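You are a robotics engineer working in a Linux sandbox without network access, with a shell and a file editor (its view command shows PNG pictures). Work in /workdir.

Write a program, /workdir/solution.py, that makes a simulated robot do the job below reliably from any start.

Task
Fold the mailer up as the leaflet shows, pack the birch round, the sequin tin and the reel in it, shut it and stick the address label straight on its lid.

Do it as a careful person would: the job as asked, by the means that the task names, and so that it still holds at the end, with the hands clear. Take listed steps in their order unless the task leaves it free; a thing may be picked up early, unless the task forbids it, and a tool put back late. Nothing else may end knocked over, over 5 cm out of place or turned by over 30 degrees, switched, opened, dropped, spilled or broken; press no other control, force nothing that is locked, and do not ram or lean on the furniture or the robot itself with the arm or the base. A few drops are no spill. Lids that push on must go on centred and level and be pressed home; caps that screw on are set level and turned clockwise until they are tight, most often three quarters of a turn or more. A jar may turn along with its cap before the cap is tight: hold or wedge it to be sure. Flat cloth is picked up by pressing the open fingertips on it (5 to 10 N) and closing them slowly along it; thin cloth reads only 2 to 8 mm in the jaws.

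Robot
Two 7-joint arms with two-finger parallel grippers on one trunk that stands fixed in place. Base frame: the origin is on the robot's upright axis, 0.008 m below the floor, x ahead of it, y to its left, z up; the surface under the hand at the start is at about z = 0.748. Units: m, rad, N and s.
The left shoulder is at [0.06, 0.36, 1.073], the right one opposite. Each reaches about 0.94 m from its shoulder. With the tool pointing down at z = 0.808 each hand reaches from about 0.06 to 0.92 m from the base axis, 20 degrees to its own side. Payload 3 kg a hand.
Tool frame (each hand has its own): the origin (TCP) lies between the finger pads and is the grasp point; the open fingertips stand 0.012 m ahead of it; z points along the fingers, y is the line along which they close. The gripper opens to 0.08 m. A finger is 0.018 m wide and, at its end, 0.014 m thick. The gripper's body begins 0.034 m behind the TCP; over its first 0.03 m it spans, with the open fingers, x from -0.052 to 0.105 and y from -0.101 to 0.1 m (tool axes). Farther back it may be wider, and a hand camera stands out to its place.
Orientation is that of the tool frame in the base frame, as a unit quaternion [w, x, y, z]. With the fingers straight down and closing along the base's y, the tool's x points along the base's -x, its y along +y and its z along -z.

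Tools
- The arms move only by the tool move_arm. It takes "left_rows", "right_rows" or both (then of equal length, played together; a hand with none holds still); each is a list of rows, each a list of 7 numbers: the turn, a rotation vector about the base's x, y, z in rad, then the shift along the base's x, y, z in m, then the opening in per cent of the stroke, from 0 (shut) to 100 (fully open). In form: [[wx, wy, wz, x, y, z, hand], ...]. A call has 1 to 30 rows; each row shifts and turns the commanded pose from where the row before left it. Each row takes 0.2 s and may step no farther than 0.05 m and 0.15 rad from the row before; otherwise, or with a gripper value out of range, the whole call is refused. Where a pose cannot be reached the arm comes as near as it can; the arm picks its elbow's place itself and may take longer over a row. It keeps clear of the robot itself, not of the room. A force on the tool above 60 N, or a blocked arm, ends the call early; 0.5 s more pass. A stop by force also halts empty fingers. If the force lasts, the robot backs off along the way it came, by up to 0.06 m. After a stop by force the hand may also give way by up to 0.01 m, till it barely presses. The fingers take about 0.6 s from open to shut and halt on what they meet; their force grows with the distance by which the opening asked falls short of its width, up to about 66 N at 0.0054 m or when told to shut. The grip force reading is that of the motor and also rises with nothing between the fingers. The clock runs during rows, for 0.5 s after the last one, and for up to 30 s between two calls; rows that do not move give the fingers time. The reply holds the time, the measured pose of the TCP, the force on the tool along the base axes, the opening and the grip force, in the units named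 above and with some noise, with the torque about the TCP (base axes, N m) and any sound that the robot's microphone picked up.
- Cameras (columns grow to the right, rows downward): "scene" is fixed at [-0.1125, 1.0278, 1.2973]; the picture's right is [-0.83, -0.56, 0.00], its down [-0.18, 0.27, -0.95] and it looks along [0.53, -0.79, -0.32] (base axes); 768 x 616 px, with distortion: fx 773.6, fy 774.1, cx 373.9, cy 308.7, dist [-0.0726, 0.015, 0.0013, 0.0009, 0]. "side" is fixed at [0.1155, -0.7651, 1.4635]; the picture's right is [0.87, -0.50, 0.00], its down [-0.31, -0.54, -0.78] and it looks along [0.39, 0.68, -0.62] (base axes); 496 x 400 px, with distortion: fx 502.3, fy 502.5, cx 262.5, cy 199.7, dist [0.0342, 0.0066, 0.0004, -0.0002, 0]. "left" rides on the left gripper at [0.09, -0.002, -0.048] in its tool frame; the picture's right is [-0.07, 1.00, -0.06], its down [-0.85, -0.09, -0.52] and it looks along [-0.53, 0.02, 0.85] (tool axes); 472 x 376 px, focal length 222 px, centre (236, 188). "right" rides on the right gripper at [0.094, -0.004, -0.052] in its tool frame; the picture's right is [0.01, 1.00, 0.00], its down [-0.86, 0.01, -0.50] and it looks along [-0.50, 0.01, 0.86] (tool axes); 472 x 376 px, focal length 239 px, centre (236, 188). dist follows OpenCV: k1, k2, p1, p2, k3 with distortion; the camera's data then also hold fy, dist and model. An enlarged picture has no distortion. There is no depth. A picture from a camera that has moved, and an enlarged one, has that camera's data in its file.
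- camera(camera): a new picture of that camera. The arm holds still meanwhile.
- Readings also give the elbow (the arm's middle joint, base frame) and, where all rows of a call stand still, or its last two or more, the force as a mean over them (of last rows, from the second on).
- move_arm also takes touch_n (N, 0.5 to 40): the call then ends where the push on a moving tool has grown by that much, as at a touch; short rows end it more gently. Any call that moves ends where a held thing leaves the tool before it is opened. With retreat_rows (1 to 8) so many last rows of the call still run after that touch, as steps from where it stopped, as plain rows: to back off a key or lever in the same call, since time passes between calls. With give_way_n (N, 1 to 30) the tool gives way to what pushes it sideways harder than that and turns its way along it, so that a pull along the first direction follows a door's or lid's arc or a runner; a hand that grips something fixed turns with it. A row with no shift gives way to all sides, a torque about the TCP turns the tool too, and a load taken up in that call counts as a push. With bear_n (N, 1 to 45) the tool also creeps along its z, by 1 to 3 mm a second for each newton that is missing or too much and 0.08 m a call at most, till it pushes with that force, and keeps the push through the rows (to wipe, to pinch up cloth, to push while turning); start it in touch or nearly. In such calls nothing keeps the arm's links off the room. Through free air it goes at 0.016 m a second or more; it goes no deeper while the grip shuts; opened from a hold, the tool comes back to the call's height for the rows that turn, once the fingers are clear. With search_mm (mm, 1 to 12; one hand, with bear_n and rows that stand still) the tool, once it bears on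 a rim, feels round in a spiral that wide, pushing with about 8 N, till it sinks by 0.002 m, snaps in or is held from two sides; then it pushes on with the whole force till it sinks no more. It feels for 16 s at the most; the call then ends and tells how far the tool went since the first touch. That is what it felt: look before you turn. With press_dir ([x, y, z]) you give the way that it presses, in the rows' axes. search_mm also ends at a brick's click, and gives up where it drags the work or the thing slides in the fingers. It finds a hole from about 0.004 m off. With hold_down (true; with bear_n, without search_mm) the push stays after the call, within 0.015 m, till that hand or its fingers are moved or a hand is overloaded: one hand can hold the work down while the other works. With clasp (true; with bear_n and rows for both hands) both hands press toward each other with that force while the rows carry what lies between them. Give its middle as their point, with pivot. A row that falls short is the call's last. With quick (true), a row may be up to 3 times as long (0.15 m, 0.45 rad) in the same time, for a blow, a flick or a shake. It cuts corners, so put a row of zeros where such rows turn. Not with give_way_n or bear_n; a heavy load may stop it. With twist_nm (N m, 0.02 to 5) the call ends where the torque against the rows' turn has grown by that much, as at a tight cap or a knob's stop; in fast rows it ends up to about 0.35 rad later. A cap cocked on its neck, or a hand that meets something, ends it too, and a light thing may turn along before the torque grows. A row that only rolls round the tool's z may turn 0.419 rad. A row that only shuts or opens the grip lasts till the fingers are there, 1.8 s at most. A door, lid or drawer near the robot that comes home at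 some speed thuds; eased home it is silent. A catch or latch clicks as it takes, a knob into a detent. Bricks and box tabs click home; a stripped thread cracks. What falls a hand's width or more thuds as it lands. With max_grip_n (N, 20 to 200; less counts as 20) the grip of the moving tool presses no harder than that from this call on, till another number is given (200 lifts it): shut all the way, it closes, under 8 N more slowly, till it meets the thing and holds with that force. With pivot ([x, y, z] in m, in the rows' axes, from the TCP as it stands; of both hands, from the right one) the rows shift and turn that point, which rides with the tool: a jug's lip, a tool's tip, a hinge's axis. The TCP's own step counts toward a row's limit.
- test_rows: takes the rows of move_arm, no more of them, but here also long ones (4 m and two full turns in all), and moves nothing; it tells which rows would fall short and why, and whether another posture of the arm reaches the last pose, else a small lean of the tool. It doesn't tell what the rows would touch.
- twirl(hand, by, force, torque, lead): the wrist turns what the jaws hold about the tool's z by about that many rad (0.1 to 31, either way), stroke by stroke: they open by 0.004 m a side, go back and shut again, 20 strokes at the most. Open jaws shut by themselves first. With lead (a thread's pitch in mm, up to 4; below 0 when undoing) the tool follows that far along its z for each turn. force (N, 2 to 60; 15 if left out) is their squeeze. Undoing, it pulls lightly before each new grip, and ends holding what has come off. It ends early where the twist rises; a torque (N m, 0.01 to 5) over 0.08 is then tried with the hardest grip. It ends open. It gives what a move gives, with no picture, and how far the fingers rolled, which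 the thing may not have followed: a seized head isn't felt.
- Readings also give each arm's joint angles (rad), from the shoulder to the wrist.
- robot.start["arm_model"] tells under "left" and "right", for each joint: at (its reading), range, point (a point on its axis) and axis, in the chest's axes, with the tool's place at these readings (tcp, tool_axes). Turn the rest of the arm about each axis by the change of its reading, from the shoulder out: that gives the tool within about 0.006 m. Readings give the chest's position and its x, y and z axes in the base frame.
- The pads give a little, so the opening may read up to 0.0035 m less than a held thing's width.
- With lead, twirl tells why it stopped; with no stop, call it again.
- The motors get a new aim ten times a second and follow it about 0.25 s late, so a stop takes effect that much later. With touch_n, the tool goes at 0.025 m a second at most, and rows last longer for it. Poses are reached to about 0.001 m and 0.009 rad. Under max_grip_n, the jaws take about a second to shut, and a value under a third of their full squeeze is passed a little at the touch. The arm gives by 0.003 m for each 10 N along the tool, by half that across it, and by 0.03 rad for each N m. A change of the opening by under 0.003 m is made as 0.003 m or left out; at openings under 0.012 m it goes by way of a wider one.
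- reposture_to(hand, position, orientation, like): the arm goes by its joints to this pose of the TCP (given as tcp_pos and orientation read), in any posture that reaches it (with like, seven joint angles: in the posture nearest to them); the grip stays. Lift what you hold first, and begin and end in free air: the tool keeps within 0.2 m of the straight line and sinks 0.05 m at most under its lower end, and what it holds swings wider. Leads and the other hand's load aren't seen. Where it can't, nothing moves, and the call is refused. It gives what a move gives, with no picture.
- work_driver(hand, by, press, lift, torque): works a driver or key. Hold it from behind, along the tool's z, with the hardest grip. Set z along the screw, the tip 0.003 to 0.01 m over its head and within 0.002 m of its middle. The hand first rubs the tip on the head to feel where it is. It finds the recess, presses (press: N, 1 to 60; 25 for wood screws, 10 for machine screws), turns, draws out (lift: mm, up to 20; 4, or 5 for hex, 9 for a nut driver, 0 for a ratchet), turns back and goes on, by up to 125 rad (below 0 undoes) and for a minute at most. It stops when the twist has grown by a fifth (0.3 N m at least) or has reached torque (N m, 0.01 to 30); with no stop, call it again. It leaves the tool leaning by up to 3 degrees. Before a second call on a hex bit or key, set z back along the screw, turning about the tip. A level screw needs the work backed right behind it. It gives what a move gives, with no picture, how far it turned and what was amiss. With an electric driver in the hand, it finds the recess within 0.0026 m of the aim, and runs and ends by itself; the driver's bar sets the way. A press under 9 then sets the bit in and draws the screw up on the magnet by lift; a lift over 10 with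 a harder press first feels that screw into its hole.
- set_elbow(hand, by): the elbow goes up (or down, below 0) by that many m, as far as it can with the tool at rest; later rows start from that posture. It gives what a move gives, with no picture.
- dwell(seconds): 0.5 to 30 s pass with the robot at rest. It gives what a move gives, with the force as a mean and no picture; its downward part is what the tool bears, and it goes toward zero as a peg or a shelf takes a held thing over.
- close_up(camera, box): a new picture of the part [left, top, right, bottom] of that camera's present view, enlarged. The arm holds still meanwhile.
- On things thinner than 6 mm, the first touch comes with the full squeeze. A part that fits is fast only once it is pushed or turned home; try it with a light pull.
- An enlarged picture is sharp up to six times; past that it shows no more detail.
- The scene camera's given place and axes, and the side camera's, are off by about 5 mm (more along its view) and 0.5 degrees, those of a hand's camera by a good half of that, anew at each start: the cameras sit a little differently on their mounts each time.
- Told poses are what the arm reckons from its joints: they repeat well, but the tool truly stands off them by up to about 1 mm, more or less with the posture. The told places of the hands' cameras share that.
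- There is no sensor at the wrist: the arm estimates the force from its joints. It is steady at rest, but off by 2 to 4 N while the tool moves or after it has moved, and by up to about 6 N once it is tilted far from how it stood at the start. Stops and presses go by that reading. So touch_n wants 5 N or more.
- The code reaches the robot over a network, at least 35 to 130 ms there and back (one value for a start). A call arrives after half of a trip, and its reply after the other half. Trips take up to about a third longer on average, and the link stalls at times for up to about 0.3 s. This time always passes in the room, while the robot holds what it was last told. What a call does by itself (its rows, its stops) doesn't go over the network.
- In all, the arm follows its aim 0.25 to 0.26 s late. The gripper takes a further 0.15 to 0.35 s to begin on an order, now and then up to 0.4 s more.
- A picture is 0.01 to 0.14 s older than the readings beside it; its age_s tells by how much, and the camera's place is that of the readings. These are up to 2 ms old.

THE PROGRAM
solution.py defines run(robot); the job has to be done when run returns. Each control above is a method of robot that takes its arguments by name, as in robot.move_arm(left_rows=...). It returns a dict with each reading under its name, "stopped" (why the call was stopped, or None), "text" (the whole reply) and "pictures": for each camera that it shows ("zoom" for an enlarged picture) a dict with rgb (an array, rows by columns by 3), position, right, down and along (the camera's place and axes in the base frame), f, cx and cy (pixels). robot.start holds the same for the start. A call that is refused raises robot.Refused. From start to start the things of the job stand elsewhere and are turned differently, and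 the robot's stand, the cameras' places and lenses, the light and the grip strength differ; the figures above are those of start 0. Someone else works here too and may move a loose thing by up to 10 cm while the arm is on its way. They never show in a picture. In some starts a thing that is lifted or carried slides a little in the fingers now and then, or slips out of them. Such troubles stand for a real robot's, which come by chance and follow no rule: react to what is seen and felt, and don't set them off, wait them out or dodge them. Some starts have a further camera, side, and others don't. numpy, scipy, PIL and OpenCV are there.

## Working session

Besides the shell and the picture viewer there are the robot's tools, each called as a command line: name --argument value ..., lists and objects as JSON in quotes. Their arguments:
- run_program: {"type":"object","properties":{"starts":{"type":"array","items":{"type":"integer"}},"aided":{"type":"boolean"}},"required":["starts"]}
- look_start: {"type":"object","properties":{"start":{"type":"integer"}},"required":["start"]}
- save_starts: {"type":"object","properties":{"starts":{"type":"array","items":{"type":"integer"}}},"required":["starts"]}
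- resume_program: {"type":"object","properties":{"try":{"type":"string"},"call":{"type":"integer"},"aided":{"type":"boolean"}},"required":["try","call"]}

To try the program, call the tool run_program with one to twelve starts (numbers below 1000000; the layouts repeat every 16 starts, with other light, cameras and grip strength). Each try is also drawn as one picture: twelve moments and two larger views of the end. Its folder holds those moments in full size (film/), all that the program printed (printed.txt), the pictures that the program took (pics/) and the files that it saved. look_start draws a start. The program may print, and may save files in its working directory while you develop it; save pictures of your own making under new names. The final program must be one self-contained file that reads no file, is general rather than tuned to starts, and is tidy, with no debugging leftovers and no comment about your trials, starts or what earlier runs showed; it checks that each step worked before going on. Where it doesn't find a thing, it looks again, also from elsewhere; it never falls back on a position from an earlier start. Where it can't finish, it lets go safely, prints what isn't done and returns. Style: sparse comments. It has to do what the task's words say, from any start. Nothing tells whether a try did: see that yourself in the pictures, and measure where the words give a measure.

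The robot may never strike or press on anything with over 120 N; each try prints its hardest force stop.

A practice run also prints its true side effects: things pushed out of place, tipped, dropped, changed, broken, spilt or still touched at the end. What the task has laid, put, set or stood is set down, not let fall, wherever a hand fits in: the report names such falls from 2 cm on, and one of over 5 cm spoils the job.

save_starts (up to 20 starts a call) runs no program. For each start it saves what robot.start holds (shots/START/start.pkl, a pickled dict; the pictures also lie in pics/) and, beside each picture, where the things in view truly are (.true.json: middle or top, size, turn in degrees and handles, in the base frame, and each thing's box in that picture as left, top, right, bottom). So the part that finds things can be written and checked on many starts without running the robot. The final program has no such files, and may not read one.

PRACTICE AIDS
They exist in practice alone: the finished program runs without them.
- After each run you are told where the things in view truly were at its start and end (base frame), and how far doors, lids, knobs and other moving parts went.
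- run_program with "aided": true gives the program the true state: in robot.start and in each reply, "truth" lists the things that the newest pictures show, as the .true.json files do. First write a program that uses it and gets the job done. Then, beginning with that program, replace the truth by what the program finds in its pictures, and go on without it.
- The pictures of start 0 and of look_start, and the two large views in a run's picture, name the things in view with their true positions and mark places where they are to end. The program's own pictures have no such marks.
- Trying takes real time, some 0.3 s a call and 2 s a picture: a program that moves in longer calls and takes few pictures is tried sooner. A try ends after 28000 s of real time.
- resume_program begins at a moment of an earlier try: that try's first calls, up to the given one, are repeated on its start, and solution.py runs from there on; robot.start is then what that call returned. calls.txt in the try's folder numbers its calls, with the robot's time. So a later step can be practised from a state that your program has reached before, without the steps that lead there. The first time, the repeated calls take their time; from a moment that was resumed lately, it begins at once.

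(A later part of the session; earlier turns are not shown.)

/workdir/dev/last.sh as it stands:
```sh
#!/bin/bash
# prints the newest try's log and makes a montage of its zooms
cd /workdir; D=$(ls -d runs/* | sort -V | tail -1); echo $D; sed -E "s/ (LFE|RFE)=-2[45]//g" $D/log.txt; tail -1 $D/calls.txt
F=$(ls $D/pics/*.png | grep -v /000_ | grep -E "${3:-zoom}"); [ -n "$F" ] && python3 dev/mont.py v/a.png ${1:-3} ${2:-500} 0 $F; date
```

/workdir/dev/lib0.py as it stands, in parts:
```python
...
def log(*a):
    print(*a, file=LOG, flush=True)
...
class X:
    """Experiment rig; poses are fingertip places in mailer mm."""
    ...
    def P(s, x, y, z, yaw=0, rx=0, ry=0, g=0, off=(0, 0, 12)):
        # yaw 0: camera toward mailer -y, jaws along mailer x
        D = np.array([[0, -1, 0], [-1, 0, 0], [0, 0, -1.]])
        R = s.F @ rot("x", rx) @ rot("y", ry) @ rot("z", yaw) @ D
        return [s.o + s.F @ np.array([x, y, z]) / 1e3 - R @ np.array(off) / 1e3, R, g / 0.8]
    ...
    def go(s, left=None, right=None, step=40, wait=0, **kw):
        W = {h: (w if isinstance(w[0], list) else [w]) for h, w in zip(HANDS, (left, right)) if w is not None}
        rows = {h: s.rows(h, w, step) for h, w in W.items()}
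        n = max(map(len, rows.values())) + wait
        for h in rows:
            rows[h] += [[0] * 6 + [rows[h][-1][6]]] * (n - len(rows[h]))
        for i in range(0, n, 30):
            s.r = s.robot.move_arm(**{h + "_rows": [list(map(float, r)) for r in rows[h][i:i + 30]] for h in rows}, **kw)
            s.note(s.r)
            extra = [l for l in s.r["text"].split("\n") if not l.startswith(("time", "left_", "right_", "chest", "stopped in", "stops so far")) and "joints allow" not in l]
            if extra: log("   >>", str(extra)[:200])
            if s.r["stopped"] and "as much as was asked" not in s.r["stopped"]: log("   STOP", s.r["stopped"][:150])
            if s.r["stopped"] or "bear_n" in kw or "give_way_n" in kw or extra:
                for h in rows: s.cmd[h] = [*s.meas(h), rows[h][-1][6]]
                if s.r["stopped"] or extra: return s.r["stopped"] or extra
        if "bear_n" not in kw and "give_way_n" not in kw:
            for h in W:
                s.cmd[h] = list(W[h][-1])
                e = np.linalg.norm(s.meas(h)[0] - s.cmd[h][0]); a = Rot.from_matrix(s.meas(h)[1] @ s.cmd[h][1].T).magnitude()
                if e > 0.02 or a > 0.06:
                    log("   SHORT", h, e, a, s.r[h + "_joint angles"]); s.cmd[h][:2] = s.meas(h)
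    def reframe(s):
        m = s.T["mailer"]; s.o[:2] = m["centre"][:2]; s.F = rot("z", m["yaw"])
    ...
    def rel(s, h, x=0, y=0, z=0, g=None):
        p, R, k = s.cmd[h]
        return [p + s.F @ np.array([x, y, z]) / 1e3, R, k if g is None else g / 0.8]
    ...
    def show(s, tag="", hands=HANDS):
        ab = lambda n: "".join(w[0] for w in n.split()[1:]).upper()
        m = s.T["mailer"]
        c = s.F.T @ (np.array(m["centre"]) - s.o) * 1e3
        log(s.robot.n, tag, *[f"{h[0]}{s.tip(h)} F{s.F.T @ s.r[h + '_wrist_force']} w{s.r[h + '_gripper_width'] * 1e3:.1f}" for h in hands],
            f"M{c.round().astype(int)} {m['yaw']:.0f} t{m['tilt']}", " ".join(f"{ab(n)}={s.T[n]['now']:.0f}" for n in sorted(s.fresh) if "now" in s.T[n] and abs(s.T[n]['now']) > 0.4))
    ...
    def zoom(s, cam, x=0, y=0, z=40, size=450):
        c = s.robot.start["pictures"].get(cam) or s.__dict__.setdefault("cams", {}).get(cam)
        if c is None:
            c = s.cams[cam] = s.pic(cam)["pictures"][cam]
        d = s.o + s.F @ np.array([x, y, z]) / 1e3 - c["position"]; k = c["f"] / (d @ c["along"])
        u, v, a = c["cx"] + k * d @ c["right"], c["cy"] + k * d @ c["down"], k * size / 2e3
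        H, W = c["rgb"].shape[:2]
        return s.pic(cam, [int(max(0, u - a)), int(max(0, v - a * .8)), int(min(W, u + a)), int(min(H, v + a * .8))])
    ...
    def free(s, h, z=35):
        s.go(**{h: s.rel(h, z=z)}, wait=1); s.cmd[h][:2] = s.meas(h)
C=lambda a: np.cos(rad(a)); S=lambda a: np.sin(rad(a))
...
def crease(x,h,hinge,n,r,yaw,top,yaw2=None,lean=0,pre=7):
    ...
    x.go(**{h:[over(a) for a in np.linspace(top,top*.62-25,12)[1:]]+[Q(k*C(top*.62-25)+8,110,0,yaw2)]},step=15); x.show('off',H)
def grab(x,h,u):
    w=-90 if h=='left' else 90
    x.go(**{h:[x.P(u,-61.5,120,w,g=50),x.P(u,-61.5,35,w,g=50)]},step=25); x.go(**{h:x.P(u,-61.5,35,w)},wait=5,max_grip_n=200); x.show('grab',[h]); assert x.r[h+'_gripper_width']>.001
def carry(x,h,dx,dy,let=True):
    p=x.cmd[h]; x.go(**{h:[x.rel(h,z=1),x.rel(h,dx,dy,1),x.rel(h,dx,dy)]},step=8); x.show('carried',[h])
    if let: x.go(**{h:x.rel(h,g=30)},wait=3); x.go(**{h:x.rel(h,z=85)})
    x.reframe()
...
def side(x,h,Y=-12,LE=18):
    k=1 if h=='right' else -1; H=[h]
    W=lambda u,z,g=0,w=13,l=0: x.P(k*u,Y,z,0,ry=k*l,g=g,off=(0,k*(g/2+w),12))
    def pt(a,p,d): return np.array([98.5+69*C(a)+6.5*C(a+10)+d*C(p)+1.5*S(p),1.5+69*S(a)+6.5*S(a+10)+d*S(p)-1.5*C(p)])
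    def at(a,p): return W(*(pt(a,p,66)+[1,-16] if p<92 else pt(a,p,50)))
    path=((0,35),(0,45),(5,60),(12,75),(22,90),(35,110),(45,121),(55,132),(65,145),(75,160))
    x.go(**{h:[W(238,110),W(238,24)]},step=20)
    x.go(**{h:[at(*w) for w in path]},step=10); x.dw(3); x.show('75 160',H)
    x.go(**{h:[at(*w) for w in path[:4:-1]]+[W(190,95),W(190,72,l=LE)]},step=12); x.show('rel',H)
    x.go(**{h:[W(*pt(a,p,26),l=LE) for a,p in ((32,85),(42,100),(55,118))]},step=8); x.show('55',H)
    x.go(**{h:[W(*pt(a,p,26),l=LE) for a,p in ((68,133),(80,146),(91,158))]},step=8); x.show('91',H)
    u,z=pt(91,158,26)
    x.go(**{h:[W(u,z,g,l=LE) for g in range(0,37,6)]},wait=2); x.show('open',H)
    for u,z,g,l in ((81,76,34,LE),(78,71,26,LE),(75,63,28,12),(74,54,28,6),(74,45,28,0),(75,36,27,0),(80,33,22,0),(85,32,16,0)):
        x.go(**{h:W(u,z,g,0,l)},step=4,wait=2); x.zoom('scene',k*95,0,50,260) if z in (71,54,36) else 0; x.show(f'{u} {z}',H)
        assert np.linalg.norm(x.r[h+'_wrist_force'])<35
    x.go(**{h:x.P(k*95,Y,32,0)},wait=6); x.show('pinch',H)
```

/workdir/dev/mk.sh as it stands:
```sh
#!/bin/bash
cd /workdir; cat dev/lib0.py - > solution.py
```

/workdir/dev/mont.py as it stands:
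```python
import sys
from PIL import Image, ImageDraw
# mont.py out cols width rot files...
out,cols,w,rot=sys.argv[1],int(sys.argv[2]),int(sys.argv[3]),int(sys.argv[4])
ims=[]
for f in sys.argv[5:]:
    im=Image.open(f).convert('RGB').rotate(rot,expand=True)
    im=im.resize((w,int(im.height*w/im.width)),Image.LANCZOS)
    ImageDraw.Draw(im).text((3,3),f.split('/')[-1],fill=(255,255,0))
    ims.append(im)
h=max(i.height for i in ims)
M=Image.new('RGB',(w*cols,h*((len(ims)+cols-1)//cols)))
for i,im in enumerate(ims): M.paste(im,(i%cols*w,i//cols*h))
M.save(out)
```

```bash
cd /workdir && dev/last.sh 4 400
```

```text
runs/040_start10
3 75 160 l[-83.5 -12.2  93.6] F[-0.2 -0.1  2.1] w0.0 M[ 0 -2  1] -86 t0 FW=88 LBE=88 LFE=87 LIW=83 LLW=93 LOW=67 L=-66 RBE=86 RLW=90 TF=84
4 rel l[-202.3  -12.5   68.4] F[ 1.2 -1.4  1.1] w0.0 M[ 0 -2  1] -86 t0 BW=90 LBE=86 LFE=84 LIW=47 LOW=33 L=-66 RBE=86 RFE=86 RLW=90 TF=84
5 55 l[-142.7  -13.    84.2] F[-0.5 -1.3  1. ] w0.0 M[ 0 -2  1] -86 t0 BW=90 LBE=87 LFE=86 LIW=55 LLW=93 LOW=57 L=-66 RBE=86 RLW=90 TF=84
6 91 l[-85.7 -12.4  84.6] F[ 1.6 -1.5  2.1] w0.0 M[ 0 -2  1] -86 t0 FW=87 LBE=90 LFE=90 LIW=64 LLW=93 LOW=90 L=-66 RBE=86 RLW=90 TF=84
7 open l[-102.1  -12.6   79.3] F[1.8 0.6 3.9] w36.0 M[ 0 -2  1] -86 t0 BW=90 LBE=89 LFE=89 LIW=71 LLW=93 LOW=85 L=-66 RBE=86 RLW=90 TF=84
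8 81 76 l[-97.6 -12.6  72.2] F[0.5 1.1 5.3] w33.2 M[ 0 -2  1] -86 t0 BW=90 LBE=89 LFE=89 LIW=88 LLW=93 LOW=86 L=-66 RBE=86 RLW=90 TF=84
11 78 71 l[-90.4 -12.7  68.3] F[ 0.7 -0.2  5.5] w26.4 M[ 0 -2  1] -86 t0 FW=87 LBE=90 LFE=89 LIW=98 LOW=89 LWT=11 L=-66 RBE=86 RLW=90 TF=84
12 75 63 l[-89.2 -12.6  61.3] F[ 0.3 -1.   4.3] w26.4 M[ 0 -2  1] -86 t0 FW=87 LBE=89 LFE=89 LIW=114 LOW=87 LWT=10 L=-66 RBE=86 RLW=90 TF=84
14 74 54 l[-88.5 -12.6  53.7] F[ 2.2 -0.2  3.1] w26.4 M[ 0 -2  1] -86 t0 FW=87 LBE=89 LFE=89 LIW=127 LOW=88 LWT=10 L=-66 RBE=86 RLW=90 TF=84
15 74 45 l[-87.2 -12.2  49.1] F[ 1.6 -0.6 11.3] w26.8 M[ 0 -2  1] -86 t0 BW=90 FW=87 LBE=90 LFE=90 LIW=137 LOW=89 LWT=4 L=-66 RBE=86 RLW=90
17 75 36 l[-87.3 -11.8  39.7] F[5.5 1.1 7.7] w26.4 M[ 0 -2  1] -86 t0 BW=90 FW=87 LBE=90 LFE=90 LIW=142 LOW=90 LWT=9 L=-66 RBE=86 RLW=90
18 80 33 l[-88.4 -12.3  36.2] F[6.8 0.7 6.1] w22.8 M[ 0 -2  1] -86 t0 BW=90 FW=87 LBE=90 LFE=90 LIW=138 LOW=90 LWT=18 L=-67 RBE=86 RLW=90
19 85 32 l[-91.2 -12.2  34.5] F[6.  0.5 4.9] w16.8 M[ 0 -2  1] -86 t0 BW=90 FW=87 LBE=90 LFE=90 LIW=131 LOW=90 LWT=34 L=-67 RBE=86 RLW=90
20 pinch l[-95.2 -12.3  33.6] F[1.2 0.4 4.7] w8.8 M[ 0 -2  1] -86 t0 FW=87 LBE=90 LFE=90 LIW=124 LOW=90 LWT=55 L=-67 RBE=86 RLW=90 TF=84
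22 end l[-95.2 -12.3  33.6] F[1.2 0.4 4.7] w8.8 r[ 86.3  85.  107.3] F[ 1.   1.7 14.9] w2.8 M[ 0 -2  1] -86 t0 FW=87 LBE=90 LFE=90 LIW=123 LOW=90 LWT=56 L=-67 RBE=86 RLW=90 TF=84
146 454.1 s close_up
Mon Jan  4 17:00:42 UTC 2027
```

View /workdir/v/a.png

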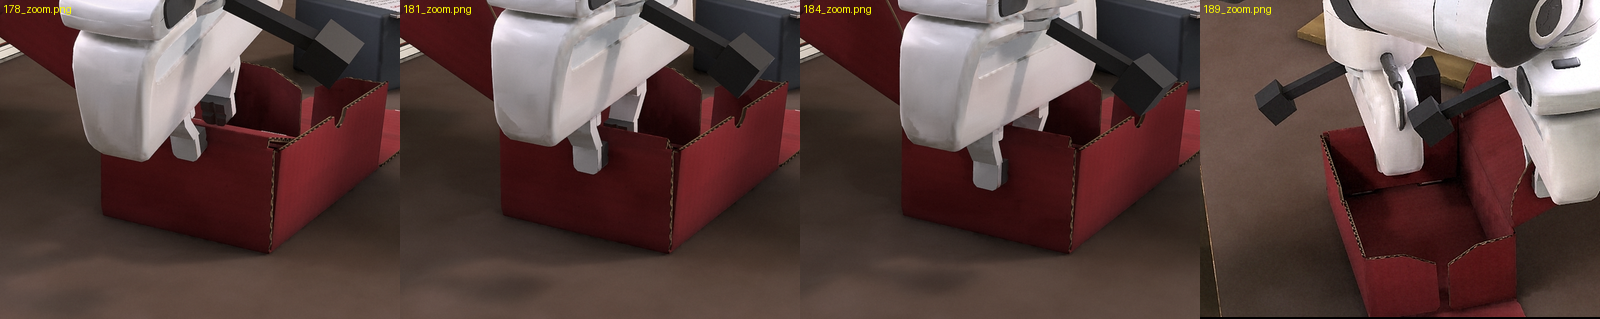

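```bash
cd /workdir && dev/mk.sh <<'E'
def run(robot):
    x=X(robot); P=x.P; R=['right']; L=['left']; x.cmd['right'][2]=0; x.cmd['left'][2]=0
    z=lambda t:(x.zoom('side',-90,0,40,220), x.show(t,L))
    x.go(left=x.rel('left',g=13),wait=3); x.show('loose',L)
    for i in range(3):
        x.go(left=x.rel('left',z=-4),step=2,wait=2); x.show('down',L)
        if x.r['left_wrist_force'][2]>35: break
    z('pressed')
    x.go(left=x.rel('left',g=0),wait=4); x.show('pinch',L)
    x.go(left=x.rel('left',g=13),wait=4); x.show('loose',L)
    x.go(left=x.rel('left',z=10),wait=2); x.show('up',L)
    x.go(left=x.rel('left',g=24),wait=4); z('open')
E
```

```text
(no output)
```

resume_program --try "040_start10" --call 146 --aided true

```text
start 10: the program ran to its end; ended at 469 s after 11 calls; force stops 0; side effects: post box right dust is still touched; post box left inner is still touched; picture: runs/041_start10/film.png
truly, at the start (base frame, m): mailer middle [0.479, -0.068, 0.743], turned -87.0 degrees; birch round middle [0.449, 0.339, 0.758], turned 166.0 degrees; mailer inside top [0.483, -0.068, 0.745], turned -87.0 degrees; sequin tin middle [0.525, 0.308, 0.758], turned 34.0 degrees; reel middle [0.572, 0.235, 0.759], turned 80.0 degrees; address label middle [0.481, -0.391, 0.817], turned -106.0 degrees; mailer right outer wall middle [0.486, -0.201, 0.743], turned to 0.0 degrees (shut 90.0, open 0.0); mailer right wall top middle [0.489, -0.238, 0.743], turned to 0.0 degrees (shut 90.0, open 0.0); mailer right inner wall middle [0.491, -0.276, 0.743], turned to 0.0 degrees (shut 90.0, open 0.0); mailer right back ear middle [0.58, -0.185, 0.743], turned to 0.0 degrees (shut 90.0, open 0.0); label feeder middle [0.506, -0.399, 0.779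], turned -106.0 degrees; mailer right front ear middle [0.391, -0.196, 0.743], turned to -0.0 degrees (shut 90.0, open 0.0); mailer back wall middle [0.575, -0.062, 0.743], turned to -0.0 degrees (shut 90.0, open 0.0); mailer right lid wing middle [0.676, -0.169, 0.743], turned to 0.0 degrees (shut 90.0, open 0.0); goods board middle [0.512, 0.303, 0.746], turned -132.0 degrees; mailer front wall middle [0.383, -0.073, 0.743], turned to 0.0 degrees (shut 90.0, open 0.0)
truly, at the end (base frame, m): mailer middle [0.442, -0.038, 0.743], turned -86.0 degrees; birch round middle [0.449, 0.339, 0.758], turned 166.0 degrees; mailer inside top [0.446, -0.038, 0.745], turned -86.0 degrees; sequin tin middle [0.525, 0.308, 0.758], turned 34.0 degrees; reel middle [0.572, 0.235, 0.759], turned 80.0 degrees; address label middle [0.481, -0.391, 0.817], turned -106.0 degrees; mailer left outer wall middle [0.435, 0.06, 0.778], turned to 89.6 degrees (shut 90.0, open 0.0); mailer left inner wall middle [0.436, 0.048, 0.783], turned to 113.2 degrees (shut 90.0, open 0.0); mailer right lid wing middle [0.554, -0.117, 0.86], turned to 89.7 degrees (shut 90.0, open 0.0); mailer left front ear middle [0.399, 0.055, 0.778], turned to 89.5 degrees (shut 90.0, open 0.0); mailer left wall top middle [0.435, 0.058, 0.814], turned to 55.8 degrees (shut 90.0, open 0.0); mailer left back ear middle [0.469, 0.059, 0.776], turned to 89.6 degrees (shut 90.0, open 0.0); mailer lid middle [0.558, -0.029, 0.836], turned to -67.1 degrees (shut 90.0, open 0.0); mailer right back ear middle [0.482, -0.132, 0.776], turned to 86.0 degrees (shut 90.0, open 0.0); mailer front wall middle [0.379, -0.042, 0.777], turned to 86.9 degrees (shut 90.0, open 0.0); mailer tuck flap middle [0.603, -0.026, 0.889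], turned to 84.2 degrees (shut 90.0, open 0.0)
truly, parts that move: mailer right outer wall turns from 90 (shut) to 0 (open) degrees: 0 at the start, 0 to 0.2 on the way, 0.2 at the end; mailer right wall top turns from 90 (shut) to 0 (open) degrees: 0 at the start, 0 to 0.1 on the way, 0.1 at the end; mailer right inner wall turns from 90 (shut) to 0 (open) degrees: 0 at the start, 0 to 0 on the way, 0 at the end; mailer right back ear turns from 90 (shut) to 0 (open) degrees: 0 at the start, 0 to 86.1 on the way, 86 at the end; mailer right front ear turns from 90 (shut) to 0 (open) degrees: -0 at the start, -0 to 85.6 on the way, 85.6 at the end; mailer back wall turns from 90 (shut) to 0 (open) degrees: -0 at the start, -0 to 90.4 on the way, 90.4 at the end; mailer right lid wing turns from 90 (shut) to 0 (open) degrees: 0 at the start, 0 to 90 on the way, 89.7 at the end; mailer front wall turns from 90 (shut) to 0 (open) degrees: 0 at the start, 0 to 88 on the way, 86.9 at the end
```

```bash
cd /workdir && dev/last.sh 2 500 nothing
```

```text
runs/041_start10
1 loose l[-94.2 -10.7  33.2] F[ 3.8 -0.6  3.2] w12.8 M[0 0 1] -86 t0 FW=87 LBE=90 LFE=90 LIW=124 LOW=90 LWT=51 L=-67 RBE=86 RLW=90 TF=84
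2 down l[-94.3 -11.4  29.5] F[ 3.9 -2.4  4.2] w12.8 M[0 0 1] -86 t0 FW=87 LBE=90 LFE=90 LIW=123 LOW=90 LWT=52 L=-67 RBE=86 RLW=90 TF=84
3 down l[-94.2 -11.3  29.4] F[ 2.  -3.5 14. ] w12.8 M[0 0 1] -86 t0 FW=87 LBE=90 LFE=90 LIW=122 LOW=90 LWT=53 L=-67 RBE=86 RLW=90 TF=84
4 down l[-93.6 -11.3  27.8] F[ 0.4 -5.  20.2] w13.2 M[0 0 1] -86 t0 FW=87 LBE=90 LFE=90 LIW=105 LOW=90 LWT=70 L=-67 RBE=86 RLW=90 TF=84
6 pressed l[-93.6 -11.3  27.8] F[ 0.4 -5.  20.2] w13.2 M[0 0 1] -86 t0 FW=87 LBE=90 LFE=90 LIW=105 LOW=90 LWT=70 L=-67 RBE=86 RLW=90 TF=84
7 pinch l[-95.2 -10.9  27.7] F[-2.5 -5.9 19.3] w9.2 M[0 0 1] -86 t0 FW=87 LBE=90 LFE=90 LIW=112 LOW=90 LWT=68 L=-67 RBE=86 RLW=90 TF=84
8 loose l[-94.9 -11.6  28.4] F[ 2.8 -1.2  2.9] w13.2 M[0 0 1] -86 t0 FW=87 LBE=90 LFE=90 LIW=114 LOW=90 LWT=62 L=-67 RBE=86 RLW=90 TF=84
9 up l[-95.1 -10.8  30.4] F[ 2.4 -1.6  0.5] w13.2 M[0 0 1] -86 t0 FW=87 LBE=90 LFE=90 LIW=116 LOW=90 LWT=61 L=-67 RBE=86 RLW=90 TF=84
11 open l[-95.  -10.8  30.6] F[ 1.9 -1.1  1.3] w24.4 M[0 0 1] -86 t0 FW=87 LBE=90 LFE=90 LIW=113 LOW=90 LWT=56 L=-67 RBE=86 RLW=90 TF=84
157 468.6 s close_up
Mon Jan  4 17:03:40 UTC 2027
```

```bash
cd /workdir && dev/mk.sh <<'E'
def run(robot):
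    x=X(robot); P=x.P; R=['right']; L=['left']; x.cmd['right'][2]=0; x.cmd['left'][2]=0
    z=lambda t:(x.zoom('side',-90,0,40,220), x.show(t,L))
    x.go(left=x.rel('left',g=10),wait=8); x.show('loose',L)
    for i in range(7):
        x.go(left=x.rel('left',z=-3),step=1.5,wait=2); x.show('down',L)
        if x.r['left_wrist_force'][2]>33: break
    z('pressed')
    x.go(left=x.rel('left',g=24),wait=4); x.show('open',L)
    x.go(left=x.rel('left',z=90),wait=2,step=15); z('up')
E
```

```text
(no output)
```

resume_program --try "040_start10" --call 146 --aided true

```text
start 10: the program ran to its end; ended at 471 s after 12 calls; force stops 0; side effects: post box right dust is still touched; picture: runs/042_start10/film.png
truly, at the start (base frame, m): mailer middle [0.479, -0.068, 0.743], turned -87.0 degrees; birch round middle [0.449, 0.339, 0.758], turned 166.0 degrees; mailer inside top [0.483, -0.068, 0.745], turned -87.0 degrees; sequin tin middle [0.525, 0.308, 0.758], turned 34.0 degrees; reel middle [0.572, 0.235, 0.759], turned 80.0 degrees; address label middle [0.481, -0.391, 0.817], turned -106.0 degrees; mailer right outer wall middle [0.486, -0.201, 0.743], turned to 0.0 degrees (shut 90.0, open 0.0); mailer right wall top middle [0.489, -0.238, 0.743], turned to 0.0 degrees (shut 90.0, open 0.0); mailer right inner wall middle [0.491, -0.276, 0.743], turned to 0.0 degrees (shut 90.0, open 0.0); mailer right back ear middle [0.58, -0.185, 0.743], turned to 0.0 degrees (shut 90.0, open 0.0); label feeder middle [0.506, -0.399, 0.779], turned -106.0 degrees; mailer right front ear middle [0.391, -0.196, 0.743], turned to -0.0 degrees (shut 90.0, open 0.0); mailer back wall middle [0.575, -0.062, 0.743], turned to -0.0 degrees (shut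 90.0, open 0.0); mailer right lid wing middle [0.676, -0.169, 0.743], turned to 0.0 degrees (shut 90.0, open 0.0); goods board middle [0.512, 0.303, 0.746], turned -132.0 degrees; mailer front wall middle [0.383, -0.073, 0.743], turned to 0.0 degrees (shut 90.0, open 0.0)
truly, at the end (base frame, m): mailer middle [0.442, -0.037, 0.743], turned -86.0 degrees; birch round middle [0.449, 0.339, 0.758], turned 166.0 degrees; mailer inside top [0.446, -0.037, 0.745], turned -86.0 degrees; sequin tin middle [0.525, 0.308, 0.758], turned 34.0 degrees; reel middle [0.572, 0.235, 0.759], turned 80.0 degrees; address label middle [0.481, -0.391, 0.817], turned -106.0 degrees; mailer right lid wing middle [0.554, -0.117, 0.86], turned to 89.6 degrees (shut 90.0, open 0.0); mailer left inner wall middle [0.435, 0.071, 0.811], turned to 79.7 degrees (shut 90.0, open 0.0); mailer left wall top middle [0.432, 0.104, 0.801], turned to 36.7 degrees (shut 90.0, open 0.0); mailer left front ear middle [0.4, 0.057, 0.778], turned to 84.6 degrees (shut 90.0, open 0.0); mailer left outer wall middle [0.434, 0.082, 0.77], turned to 51.3 degrees (shut 90.0, open 0.0); mailer left back ear middle [0.469, 0.061, 0.776], turned to 87.2 degrees (shut 90.0, open 0.0); mailer lid middle [0.558, -0.029, 0.836], turned to -67.1 degrees (shut 90.0, open 0.0); mailer right back ear middle [0.482, -0.132, 0.776], turned to 86.1 degrees (shut 90.0, open 0.0); mailer left lid wing middle [0.542, 0.056, 0.86], turned to 92.6 degrees (shut 90.0, open 0.0); mailer tuck flap middle [0.603, -0.026, 0.889], turned to 84.2 degrees (shut 90.0, open 0.0)
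truly, parts that move: mailer right outer wall turns from 90 (shut) to 0 (open) degrees: 0 at the start, 0 to 0 on the way, 0 at the end; mailer right wall top turns from 90 (shut) to 0 (open) degrees: 0 at the start, 0 to 0 on the way, 0 at the end; mailer right inner wall turns from 90 (shut) to 0 (open) degrees: 0 at the start, 0 to 0 on the way, 0 at the end; mailer right back ear turns from 90 (shut) to 0 (open) degrees: 0 at the start, 0 to 86.1 on the way, 86.1 at the end; mailer right front ear turns from 90 (shut) to 0 (open) degrees: -0 at the start, -0 to -0 on the way, -0 at the end; mailer back wall turns from 90 (shut) to 0 (open) degrees: -0 at the start, -0 to -0 on the way, -0 at the end; mailer right lid wing turns from 90 (shut) to 0 (open) degrees: 0 at the start, 0 to 89.6 on the way, 89.6 at the end; mailer front wall turns from 90 (shut) to 0 (open) degrees: 0 at the start, 0 to 87 on the way, 87 at the end
```

```bash
cd /workdir && dev/last.sh 2 500 'zoom' ; D=$(ls -d runs/* | sort -V | tail -1); python3 dev/mont.py v/a.png 2 450 0 $(ls $D/pics/*zoom.png | tail -2)
```

```text
runs/042_start10
1 loose l[-94.8 -11.1  32.3] F[ 2.9 -0.5  1.4] w10.4 M[-1  0  1] -86 t0 FW=87 LBE=90 LFE=90 LIW=123 LOW=90 LWT=54 L=-67 RBE=86 RLW=90 TF=84
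2 down l[-95.1 -10.7  31.1] F[ 0.4 -1.5  5. ] w10.4 M[-1  0  1] -86 t0 FW=87 LBE=90 LFE=90 LIW=122 LOW=90 LWT=56 L=-67 RBE=86 RLW=90 TF=84
3 down l[-95.  -10.6  29.1] F[-0.5 -1.9  8.6] w10.4 M[-1  0  1] -86 t0 FW=87 LBE=90 LFE=90 LIW=121 LOW=90 LWT=57 L=-67 RBE=86 RLW=90 TF=84
4 down l[-94.9 -10.3  28.9] F[-1.5 -3.1 14.4] w10.4 M[-1  0  1] -86 t0 FW=87 LBE=90 LFE=90 LIW=120 LOW=90 LWT=58 L=-67 RBE=86 RLW=90 TF=84
5 down l[-94.9 -10.2  28.7] F[-0.9 -4.2 21.6] w10.4 M[-1  0  1] -86 t0 FW=87 LBE=90 LFE=90 LIW=118 LOW=90 LWT=60 L=-67 RBE=86 RLW=90 TF=84
6 down l[-95.1 -10.1  28. ] F[-2.4 -5.9 28.9] w11.2 M[-1  0  1] -86 t0 FW=87 LBE=90 LFE=90 LIW=110 LOW=90 LWT=68 L=-67 RBE=86 RLW=90 TF=84
7 down l[-95.1 -10.   27.8] F[-4.1 -7.7 36. ] w11.2 M[-1  0  1] -86 t0 FW=87 LBE=90 LFE=90 LIW=108 LOW=90 LWT=70 L=-67 RBE=86 RLW=90 TF=84
9 pressed l[-95.1 -10.   27.8] F[-4.1 -7.7 36. ] w11.2 M[-1  0  1] -86 t0 FW=87 LBE=90 LFE=90 LIW=108 LOW=90 LWT=70 L=-67 RBE=86 RLW=90 TF=84
10 open l[-95.1 -10.6  28.9] F[ 0.4 -1.3  2.5] w24.0 M[-1  0  1] -86 t0 FW=87 LBE=90 LFE=90 LIW=111 LOW=90 LWT=58 L=-67 RBE=86 RLW=90 TF=84
12 up l[-95.3 -10.6 104.5] F[ 0.7 -0.4  1.2] w24.0 M[-1  0  1] -86 t0 LBE=87 LFE=85 LIW=80 LLW=93 LOW=51 LWT=37 L=-67 RBE=86 RLW=90 TF=84
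158 470.7 s close_up
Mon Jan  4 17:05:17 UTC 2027
```

```bash
cd /workdir && python3 dev/mont.py v/a.png 2 700 0 $(ls runs/042*/pics/*zoom.png | tail -2)
```

```text
(no output)
```

View /workdir/v/a.png

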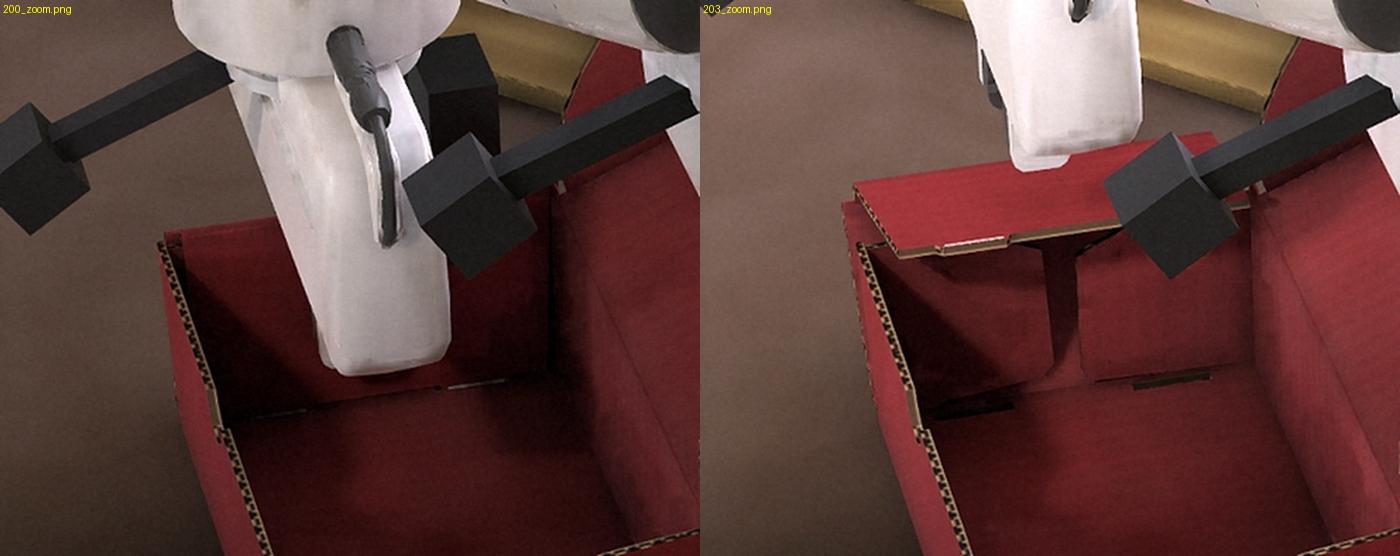

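```bash
cd /workdir && dev/mk.sh <<'E'
def run(robot):
    x=X(robot); P=x.P; R=['right']; L=['left']; x.cmd['right'][2]=0; x.cmd['left'][2]=0
    z=lambda t:(x.zoom('side',-90,0,40,220), x.show(t,L))
    x.go(left=x.rel('left',x=3,g=15),wait=4); x.show('loose',L)
    for i in range(8):
        x.go(left=x.rel('left',z=-3),step=1.5,wait=2); x.show('down',L)
        if x.r['left_wrist_force'][2]>35: break
    x.go(left=x.rel('left',x=-3,g=0),wait=5); z('pinch')
    x.go(left=x.rel('left',g=20),wait=4); x.show('open',L)
    x.go(left=x.rel('left',z=90),wait=2,step=15); z('up')
E
```

```text
(no output)
```

resume_program --try "040_start10" --call 146 --aided true

```text
start 10: the program ran to its end; ended at 472 s after 13 calls; force stops 0; side effects: post box right dust is still touched; picture: runs/043_start10/film.png
truly, at the start (base frame, m): mailer middle [0.479, -0.068, 0.743], turned -87.0 degrees; birch round middle [0.449, 0.339, 0.758], turned 166.0 degrees; mailer inside top [0.483, -0.068, 0.745], turned -87.0 degrees; sequin tin middle [0.525, 0.308, 0.758], turned 34.0 degrees; reel middle [0.572, 0.235, 0.759], turned 80.0 degrees; address label middle [0.481, -0.391, 0.817], turned -106.0 degrees; mailer right outer wall middle [0.486, -0.201, 0.743], turned to 0.0 degrees (shut 90.0, open 0.0); mailer right wall top middle [0.489, -0.238, 0.743], turned to 0.0 degrees (shut 90.0, open 0.0); mailer right inner wall middle [0.491, -0.276, 0.743], turned to 0.0 degrees (shut 90.0, open 0.0); mailer right back ear middle [0.58, -0.185, 0.743], turned to 0.0 degrees (shut 90.0, open 0.0); label feeder middle [0.506, -0.399, 0.779], turned -106.0 degrees; mailer right front ear middle [0.391, -0.196, 0.743], turned to -0.0 degrees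 (shut 90.0, open 0.0); mailer back wall middle [0.575, -0.062, 0.743], turned to -0.0 degrees (shut 90.0, open 0.0); mailer right lid wing middle [0.676, -0.169, 0.743], turned to 0.0 degrees (shut 90.0, open 0.0); goods board middle [0.512, 0.303, 0.746], turned -132.0 degrees; mailer front wall middle [0.383, -0.073, 0.743], turned to 0.0 degrees (shut 90.0, open 0.0)
truly, at the end (base frame, m): mailer middle [0.442, -0.038, 0.743], turned -86.0 degrees; birch round middle [0.449, 0.339, 0.758], turned 166.0 degrees; mailer inside top [0.446, -0.038, 0.745], turned -86.0 degrees; sequin tin middle [0.525, 0.308, 0.758], turned 34.0 degrees; reel middle [0.572, 0.235, 0.759], turned 80.0 degrees; address label middle [0.481, -0.391, 0.817], turned -106.0 degrees; mailer right lid wing middle [0.554, -0.117, 0.86], turned to 89.9 degrees (shut 90.0, open 0.0); mailer left inner wall middle [0.434, 0.07, 0.811], turned to 78.4 degrees (shut 90.0, open 0.0); mailer left wall top middle [0.431, 0.103, 0.8], turned to 38.1 degrees (shut 90.0, open 0.0); mailer left front ear middle [0.399, 0.057, 0.778], turned to 84.5 degrees (shut 90.0, open 0.0); mailer left outer wall middle [0.433, 0.082, 0.77], turned to 51.1 degrees (shut 90.0, open 0.0); mailer left back ear middle [0.468, 0.06, 0.776], turned to 87.3 degrees (shut 90.0, open 0.0); mailer lid middle [0.557, -0.029, 0.836], turned to -67.3 degrees (shut 90.0, open 0.0); mailer right back ear middle [0.482, -0.132, 0.776], turned to 86.0 degrees (shut 90.0, open 0.0); mailer left lid wing middle [0.541, 0.056, 0.86], turned to 92.6 degrees (shut 90.0, open 0.0); mailer tuck flap middle [0.603, -0.026, 0.889], turned to 84.2 degrees (shut 90.0, open 0.0)
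truly, parts that move: mailer right outer wall turns from 90 (shut) to 0 (open) degrees: 0 at the start, 0 to 0 on the way, 0 at the end; mailer right wall top turns from 90 (shut) to 0 (open) degrees: 0 at the start, 0 to 0 on the way, 0 at the end; mailer right inner wall turns from 90 (shut) to 0 (open) degrees: 0 at the start, 0 to 0 on the way, 0 at the end; mailer right back ear turns from 90 (shut) to 0 (open) degrees: 0 at the start, 0 to 86.1 on the way, 86 at the end; mailer right front ear turns from 90 (shut) to 0 (open) degrees: -0 at the start, -0 to -0 on the way, -0 at the end; mailer back wall turns from 90 (shut) to 0 (open) degrees: -0 at the start, -0 to 90.7 on the way, 90.7 at the end; mailer right lid wing turns from 90 (shut) to 0 (open) degrees: 0 at the start, 0 to 89.9 on the way, 89.9 at the end; mailer front wall turns from 90 (shut) to 0 (open) degrees: 0 at the start, 0 to 87 on the way, 87 at the end
```

```bash
cd /workdir && dev/last.sh 2 500 'none'
```

```text
runs/043_start10
1 loose l[-92.4 -11.2  32.9] F[ 1.4 -0.9  3. ] w14.8 M[0 0 1] -86 t0 BW=90 FW=87 LBE=90 LFE=90 LIW=124 LOW=90 LWT=47 L=-67 RBE=86 RLW=90
2 down l[-92.1 -11.1  29.9] F[ 1.  -0.4  3.8] w15.2 M[0 0 1] -86 t0 BW=90 FW=87 LBE=90 LFE=90 LIW=125 LOW=90 LWT=46 L=-67 RBE=86 RLW=90
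3 down l[-92.1 -11.   29.7] F[-0.6 -1.9 10.5] w15.2 M[0 0 1] -86 t0 BW=90 FW=87 LBE=90 LFE=90 LIW=124 LOW=90 LWT=47 L=-67 RBE=86 RLW=90
4 down l[-91.9 -10.9  29.4] F[-2.4 -3.6 18.1] w15.2 M[0 0 1] -86 t0 BW=90 FW=87 LBE=90 LFE=90 LIW=121 LOW=90 LWT=50 L=-67 RBE=86 RLW=90
5 down l[-91.9 -11.   29. ] F[-4.5 -5.6 26.5] w16.0 M[0 0 1] -86 t0 BW=90 FW=87 LBE=90 LFE=90 LIW=117 LOW=90 LWT=54 L=-67 RBE=86 RLW=90
6 down l[-91.7 -10.9  28.8] F[-5.3 -6.8 31.3] w16.0 M[0 0 1] -86 t0 BW=90 FW=87 LBE=90 LFE=90 LIW=114 LOW=90 LWT=57 L=-67 RBE=86 RLW=90
7 down l[-92.1 -10.9  27.2] F[-6.6 -8.  37.8] w16.8 M[0 0 1] -86 t0 BW=91 FW=87 LBE=90 LFE=90 LIW=96 LOW=89 LWT=75 L=-67 RBE=86 RLW=90
10 pinch l[-92.7 -10.7  27.2] F[-2.  -7.4 39.9] w14.4 M[0 0 1] -86 t0 BW=91 FW=87 LBE=90 LFE=90 LIW=99 LOW=90 LWT=73 L=-67 RBE=86 RLW=90
11 open l[-94.8 -12.   28.3] F[ 1.5 -0.5  3.7] w20.0 M[0 0 1] -86 t0 FW=87 LBE=90 LFE=90 LIW=108 LOW=90 LWT=64 L=-67 RBE=86 RLW=90 TF=84
13 up l[-95.8 -10.9 104.2] F[ 1.4 -0.3  2.2] w20.0 M[0 0 1] -86 t0 LBE=87 LFE=84 LIW=78 LLW=93 LOW=51 LWT=38 L=-67 RBE=86 RLW=90 TF=84
159 471.6 s close_up
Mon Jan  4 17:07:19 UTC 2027
```

```bash
cd /workdir && dev/mk.sh <<'E'
def run(robot):
    x=X(robot); P=x.P; R=['right']; L=['left']; x.cmd['right'][2]=0; x.cmd['left'][2]=0
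    def sh(t):
        x.show(t,L); a,s,i=(x.T['mailer left '+n]['now'] for n in ('outer wall','wall top','inner wall')); p=a+s+i
        log('     tab',round(98.5+69*C(a)+6.5*C(a+s)+69*C(p),1),round(1.5+69*S(a)+6.5*S(a+s)+69*S(p),1),x.r['left_gripper_force'])
    x.go(left=[x.rel('left',x=-2,g=14),x.rel('left',x=-5,g=18),x.rel('left',x=-8,g=18)],wait=4); sh('loose')
    for i in range(8):
        x.go(left=x.rel('left',z=-3),step=1.5,wait=2); sh('down')
        if x.r['left_wrist_force'][2]>30: break
    for i in range(3):
        x.go(left=x.rel('left',x=-3),step=1.5,wait=2); sh('out')
    x.go(left=x.rel('left',z=-3),step=1.5,wait=2); sh('down')
    x.go(left=P(-95,-12,35,0,g=20),wait=4); sh('open')
E
```

```text
(no output)
```

resume_program --try "040_start10" --call 146 --aided true

```text
start 10: the program ran to its end; ended at 473 s after 12 calls; force stops 0; side effects: post box right dust is still touched; picture: runs/044_start10/film.png
truly, at the start (base frame, m): mailer middle [0.479, -0.068, 0.743], turned -87.0 degrees; birch round middle [0.449, 0.339, 0.758], turned 166.0 degrees; mailer inside top [0.483, -0.068, 0.745], turned -87.0 degrees; sequin tin middle [0.525, 0.308, 0.758], turned 34.0 degrees; reel middle [0.572, 0.235, 0.759], turned 80.0 degrees; address label middle [0.481, -0.391, 0.817], turned -106.0 degrees; mailer right outer wall middle [0.486, -0.201, 0.743], turned to 0.0 degrees (shut 90.0, open 0.0); mailer right wall top middle [0.489, -0.238, 0.743], turned to 0.0 degrees (shut 90.0, open 0.0); mailer right inner wall middle [0.491, -0.276, 0.743], turned to 0.0 degrees (shut 90.0, open 0.0); mailer right back ear middle [0.58, -0.185, 0.743], turned to 0.0 degrees (shut 90.0, open 0.0); label feeder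 middle [0.506, -0.399, 0.779], turned -106.0 degrees; mailer right front ear middle [0.391, -0.196, 0.743], turned to -0.0 degrees (shut 90.0, open 0.0); mailer back wall middle [0.575, -0.062, 0.743], turned to -0.0 degrees (shut 90.0, open 0.0); mailer right lid wing middle [0.676, -0.169, 0.743], turned to 0.0 degrees (shut 90.0, open 0.0); goods board middle [0.512, 0.303, 0.746], turned -132.0 degrees; mailer front wall middle [0.383, -0.073, 0.743], turned to 0.0 degrees (shut 90.0, open 0.0)
truly, at the end (base frame, m): mailer middle [0.442, -0.037, 0.743], turned -86.0 degrees; birch round middle [0.449, 0.339, 0.758], turned 166.0 degrees; mailer inside top [0.446, -0.036, 0.745], turned -86.0 degrees; sequin tin middle [0.525, 0.308, 0.758], turned 34.0 degrees; reel middle [0.572, 0.235, 0.759], turned 80.0 degrees; address label middle [0.481, -0.391, 0.817], turned -106.0 degrees; mailer left outer wall middle [0.436, 0.062, 0.778], turned to 89.6 degrees (shut 90.0, open 0.0); mailer left inner wall middle [0.436, 0.055, 0.778], turned to 90.5 degrees (shut 90.0, open 0.0); mailer right lid wing middle [0.554, -0.117, 0.86], turned to 89.4 degrees (shut 90.0, open 0.0); mailer left front ear middle [0.401, 0.056, 0.777], turned to 89.5 degrees (shut 90.0, open 0.0); mailer left wall top middle [0.436, 0.058, 0.812], turned to 88.9 degrees (shut 90.0, open 0.0); mailer left back ear middle [0.47, 0.06, 0.776], turned to 89.6 degrees (shut 90.0, open 0.0); mailer lid middle [0.558, -0.029, 0.836], turned to -67.4 degrees (shut 90.0, open 0.0); mailer right back ear middle [0.482, -0.131, 0.776], turned to 86.1 degrees (shut 90.0, open 0.0); mailer front wall middle [0.38, -0.041, 0.777], turned to 88.0 degrees (shut 90.0, open 0.0); mailer tuck flap middle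 [0.604, -0.026, 0.889], turned to 84.2 degrees (shut 90.0, open 0.0)
truly, parts that move: mailer right outer wall turns from 90 (shut) to 0 (open) degrees: 0 at the start, 0 to 0 on the way, 0 at the end; mailer right wall top turns from 90 (shut) to 0 (open) degrees: 0 at the start, 0 to 0 on the way, 0 at the end; mailer right inner wall turns from 90 (shut) to 0 (open) degrees: 0 at the start, 0 to 0 on the way, 0 at the end; mailer right back ear turns from 90 (shut) to 0 (open) degrees: 0 at the start, 0 to 86.1 on the way, 86.1 at the end; mailer right front ear turns from 90 (shut) to 0 (open) degrees: -0 at the start, -0 to -0 on the way, -0 at the end; mailer back wall turns from 90 (shut) to 0 (open) degrees: -0 at the start, -0 to -0 on the way, -0 at the end; mailer right lid wing turns from 90 (shut) to 0 (open) degrees: 0 at the start, 0 to 89.6 on the way, 89.4 at the end; mailer front wall turns from 90 (shut) to 0 (open) degrees: 0 at the start, 0 to 88 on the way, 88 at the end
```

```bash
cd /workdir && dev/last.sh 2 500 'none' | sed -E 's/ (L|RBE|RLW|TF)=-?[0-9]+//g'
```

```text
runs/044_start10
1 loose l[-100.5  -10.8   32.6] F[10.4  1.9 -0.7] w18.8 M[-1  0  1] -86 t0 FW=87 LBE=90 LFE=90 LIW=122 LOW=90 LWT=57
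     tab 91.7 5.0 5.1
2 down l[-100.7  -10.5   31. ] F[ 7.9 -0.9  5.4] w18.4 M[-1  0  1] -86 t0 FW=87 LBE=90 LFE=90 LIW=121 LOW=90 LWT=59
     tab 92.2 4.8 3.6
3 down l[-100.5  -11.1   28.6] F[ 5.5 -0.5  7.3] w18.0 M[-1  0  1] -86 t0 FW=87 LBE=90 LFE=90 LIW=120 LOW=90 LWT=60
     tab 92.3 4.8 2.9
4 down l[-100.4  -10.8   28.4] F[ 5.  -3.3 13.3] w18.0 M[-1  0  1] -86 t0 FW=87 LBE=90 LFE=90 LIW=119 LOW=90 LWT=60
     tab 92.3 4.7 1.0
5 down l[-100.4  -10.6   27.9] F[ 5.4 -4.3 19.8] w18.0 M[-1  0  1] -86 t0 FW=87 LBE=90 LFE=90 LIW=114 LOW=90 LWT=66
     tab 92.3 4.1 0.5
   >> ['heard: click, click']
6 down l[-100.2  -10.5   26.5] F[ 4.5 -5.4 23.9] w17.6 M[-1  0  1] -86 t0 FW=87 LBE=90 LFE=90 LIW=99 LOW=90 LWT=81
     tab 92.0 2.6 0.0
7 down l[-99.8 -10.5  25.5] F[ 3.8 -7.1 30.4] w17.6 M[-1  0  1] -86 t0 FW=88 LBE=90 LFE=90 LIW=91 LOW=90 LWT=90
     tab 92.5 1.6 0.1
8 out l[-100.   -10.5   25.6] F[ 9.5 -5.7 28.5] w17.6 M[-1  0  1] -86 t0 FW=88 LBE=90 LFE=90 LIW=91 LOW=90 LWT=90
     tab 92.5 1.6 0.2
9 out l[-100.7  -10.2   25.6] F[17.9 -5.2 26. ] w18.4 M[-1  0  1] -86 t0 FW=88 LBE=90 LFE=90 LIW=90 LOW=90 LWT=90
     tab 92.5 1.5 3.5
10 out l[-101.1  -10.2   25.6] F[24.5 -4.  24.6] w18.8 M[-1  0  1] -86 t0 FW=88 LBE=90 LFE=90 LIW=90 LOW=90 LWT=90
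     tab 92.5 1.5 5.7
11 down l[-101.1  -10.1   25.6] F[23.4 -5.7 32.7] w18.8 M[-1  0  1] -86 t0 FW=88 LBE=90 LFE=90 LIW=90 LOW=90 LWT=90
     tab 92.5 1.5 5.3
12 open l[-98.5 -12.6  25.8] F[ 0.4 -1.   2.6] w20.8 M[-1  0  1] -86 t0 FW=88 LBE=90 LFE=90 LIW=90 LOW=90 LWT=89
     tab 91.3 1.7 0.0
158 472.5 s move_arm
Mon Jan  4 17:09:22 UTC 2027
```

```bash
cd /workdir && python3 - <<'E'
s=open('dev/lib0.py').read()
s=s[:s.index("    for u,z,g,l in ((81,76")]
s+='''    x.go(**{h:[W(u,z,g,0,l) for u,z,g,l in ((81,76,34,LE),(78,71,26,LE),(75,63,26,12),(74,54,27,6),(74,45,27,0),(75,38,27,0),(80,35,22,0),(85,34,16,0))]},step=4,wait=2); x.show('down',H)
    x.go(**{h:x.P(k*95,Y,34,0)},wait=4); x.show('pinch',H)
    x.go(**{h:[x.P(k*u,Y,33,0,g=g) for u,g in ((97,14),(100,18),(103,18))]},wait=3); x.show('out',H)
    x.go(**{h:x.P(k*103,Y,14,0,g=18)},step=1.5,wait=2); x.show('pressed',H)
    x.go(**{h:[x.P(k*95,Y,35,0,g=20),x.P(k*95,Y,110,0,g=20)]},step=15); x.show('off',H)
'''
s=s.replace('''            if s.r["stopped"] or "bear_n" in kw''','''            extra = [l for l in extra if not l.startswith("heard")]
            if s.r["stopped"] or "bear_n" in kw''')
s=s.replace('''def grab(x,h,u):
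    w=-90 if h=='left' else 90
    x.go(**{h:[x.P(u,-61.5,120,w,g=50),x.P(u,-61.5,35,w,g=50)]},step=25); x.go(**{h:x.P(u,-61.5,35,w)}''','''def grab(x,h,u,l=0):
    w=-90 if h=='left' else 90
    x.go(**{h:[x.P(u,-61.5,120,w,ry=l,g=50),x.P(u,-61.5,38,w,ry=l,g=50)]},step=25); x.go(**{h:x.P(u,-61.5,38,w,ry=l)}''')
open('dev/lib0.py','w').write(s)
E
dev/mk.sh <<'E'
def run(robot):
    x=X(robot); P=x.P; R=['right']; L=['left']; x.cmd['right'][2]=0
    x.free('left',90); x.go(right=x.rel('right',g=30),wait=3); x.free('right',90); x.show('free'); x.zoom('scene',0,60,60,500); x.reframe()
    x.go(right=P(200,0,200,0)); grab(x,'left',-62,-12); carry(x,'left',-80,0,False)
    crease(x,'right',(174,0),(1,0),66,0,92)
    side(x,'right')
    x.zoom('side',0,60,60,450); x.show('end')
E
```

```text
(no output)
```

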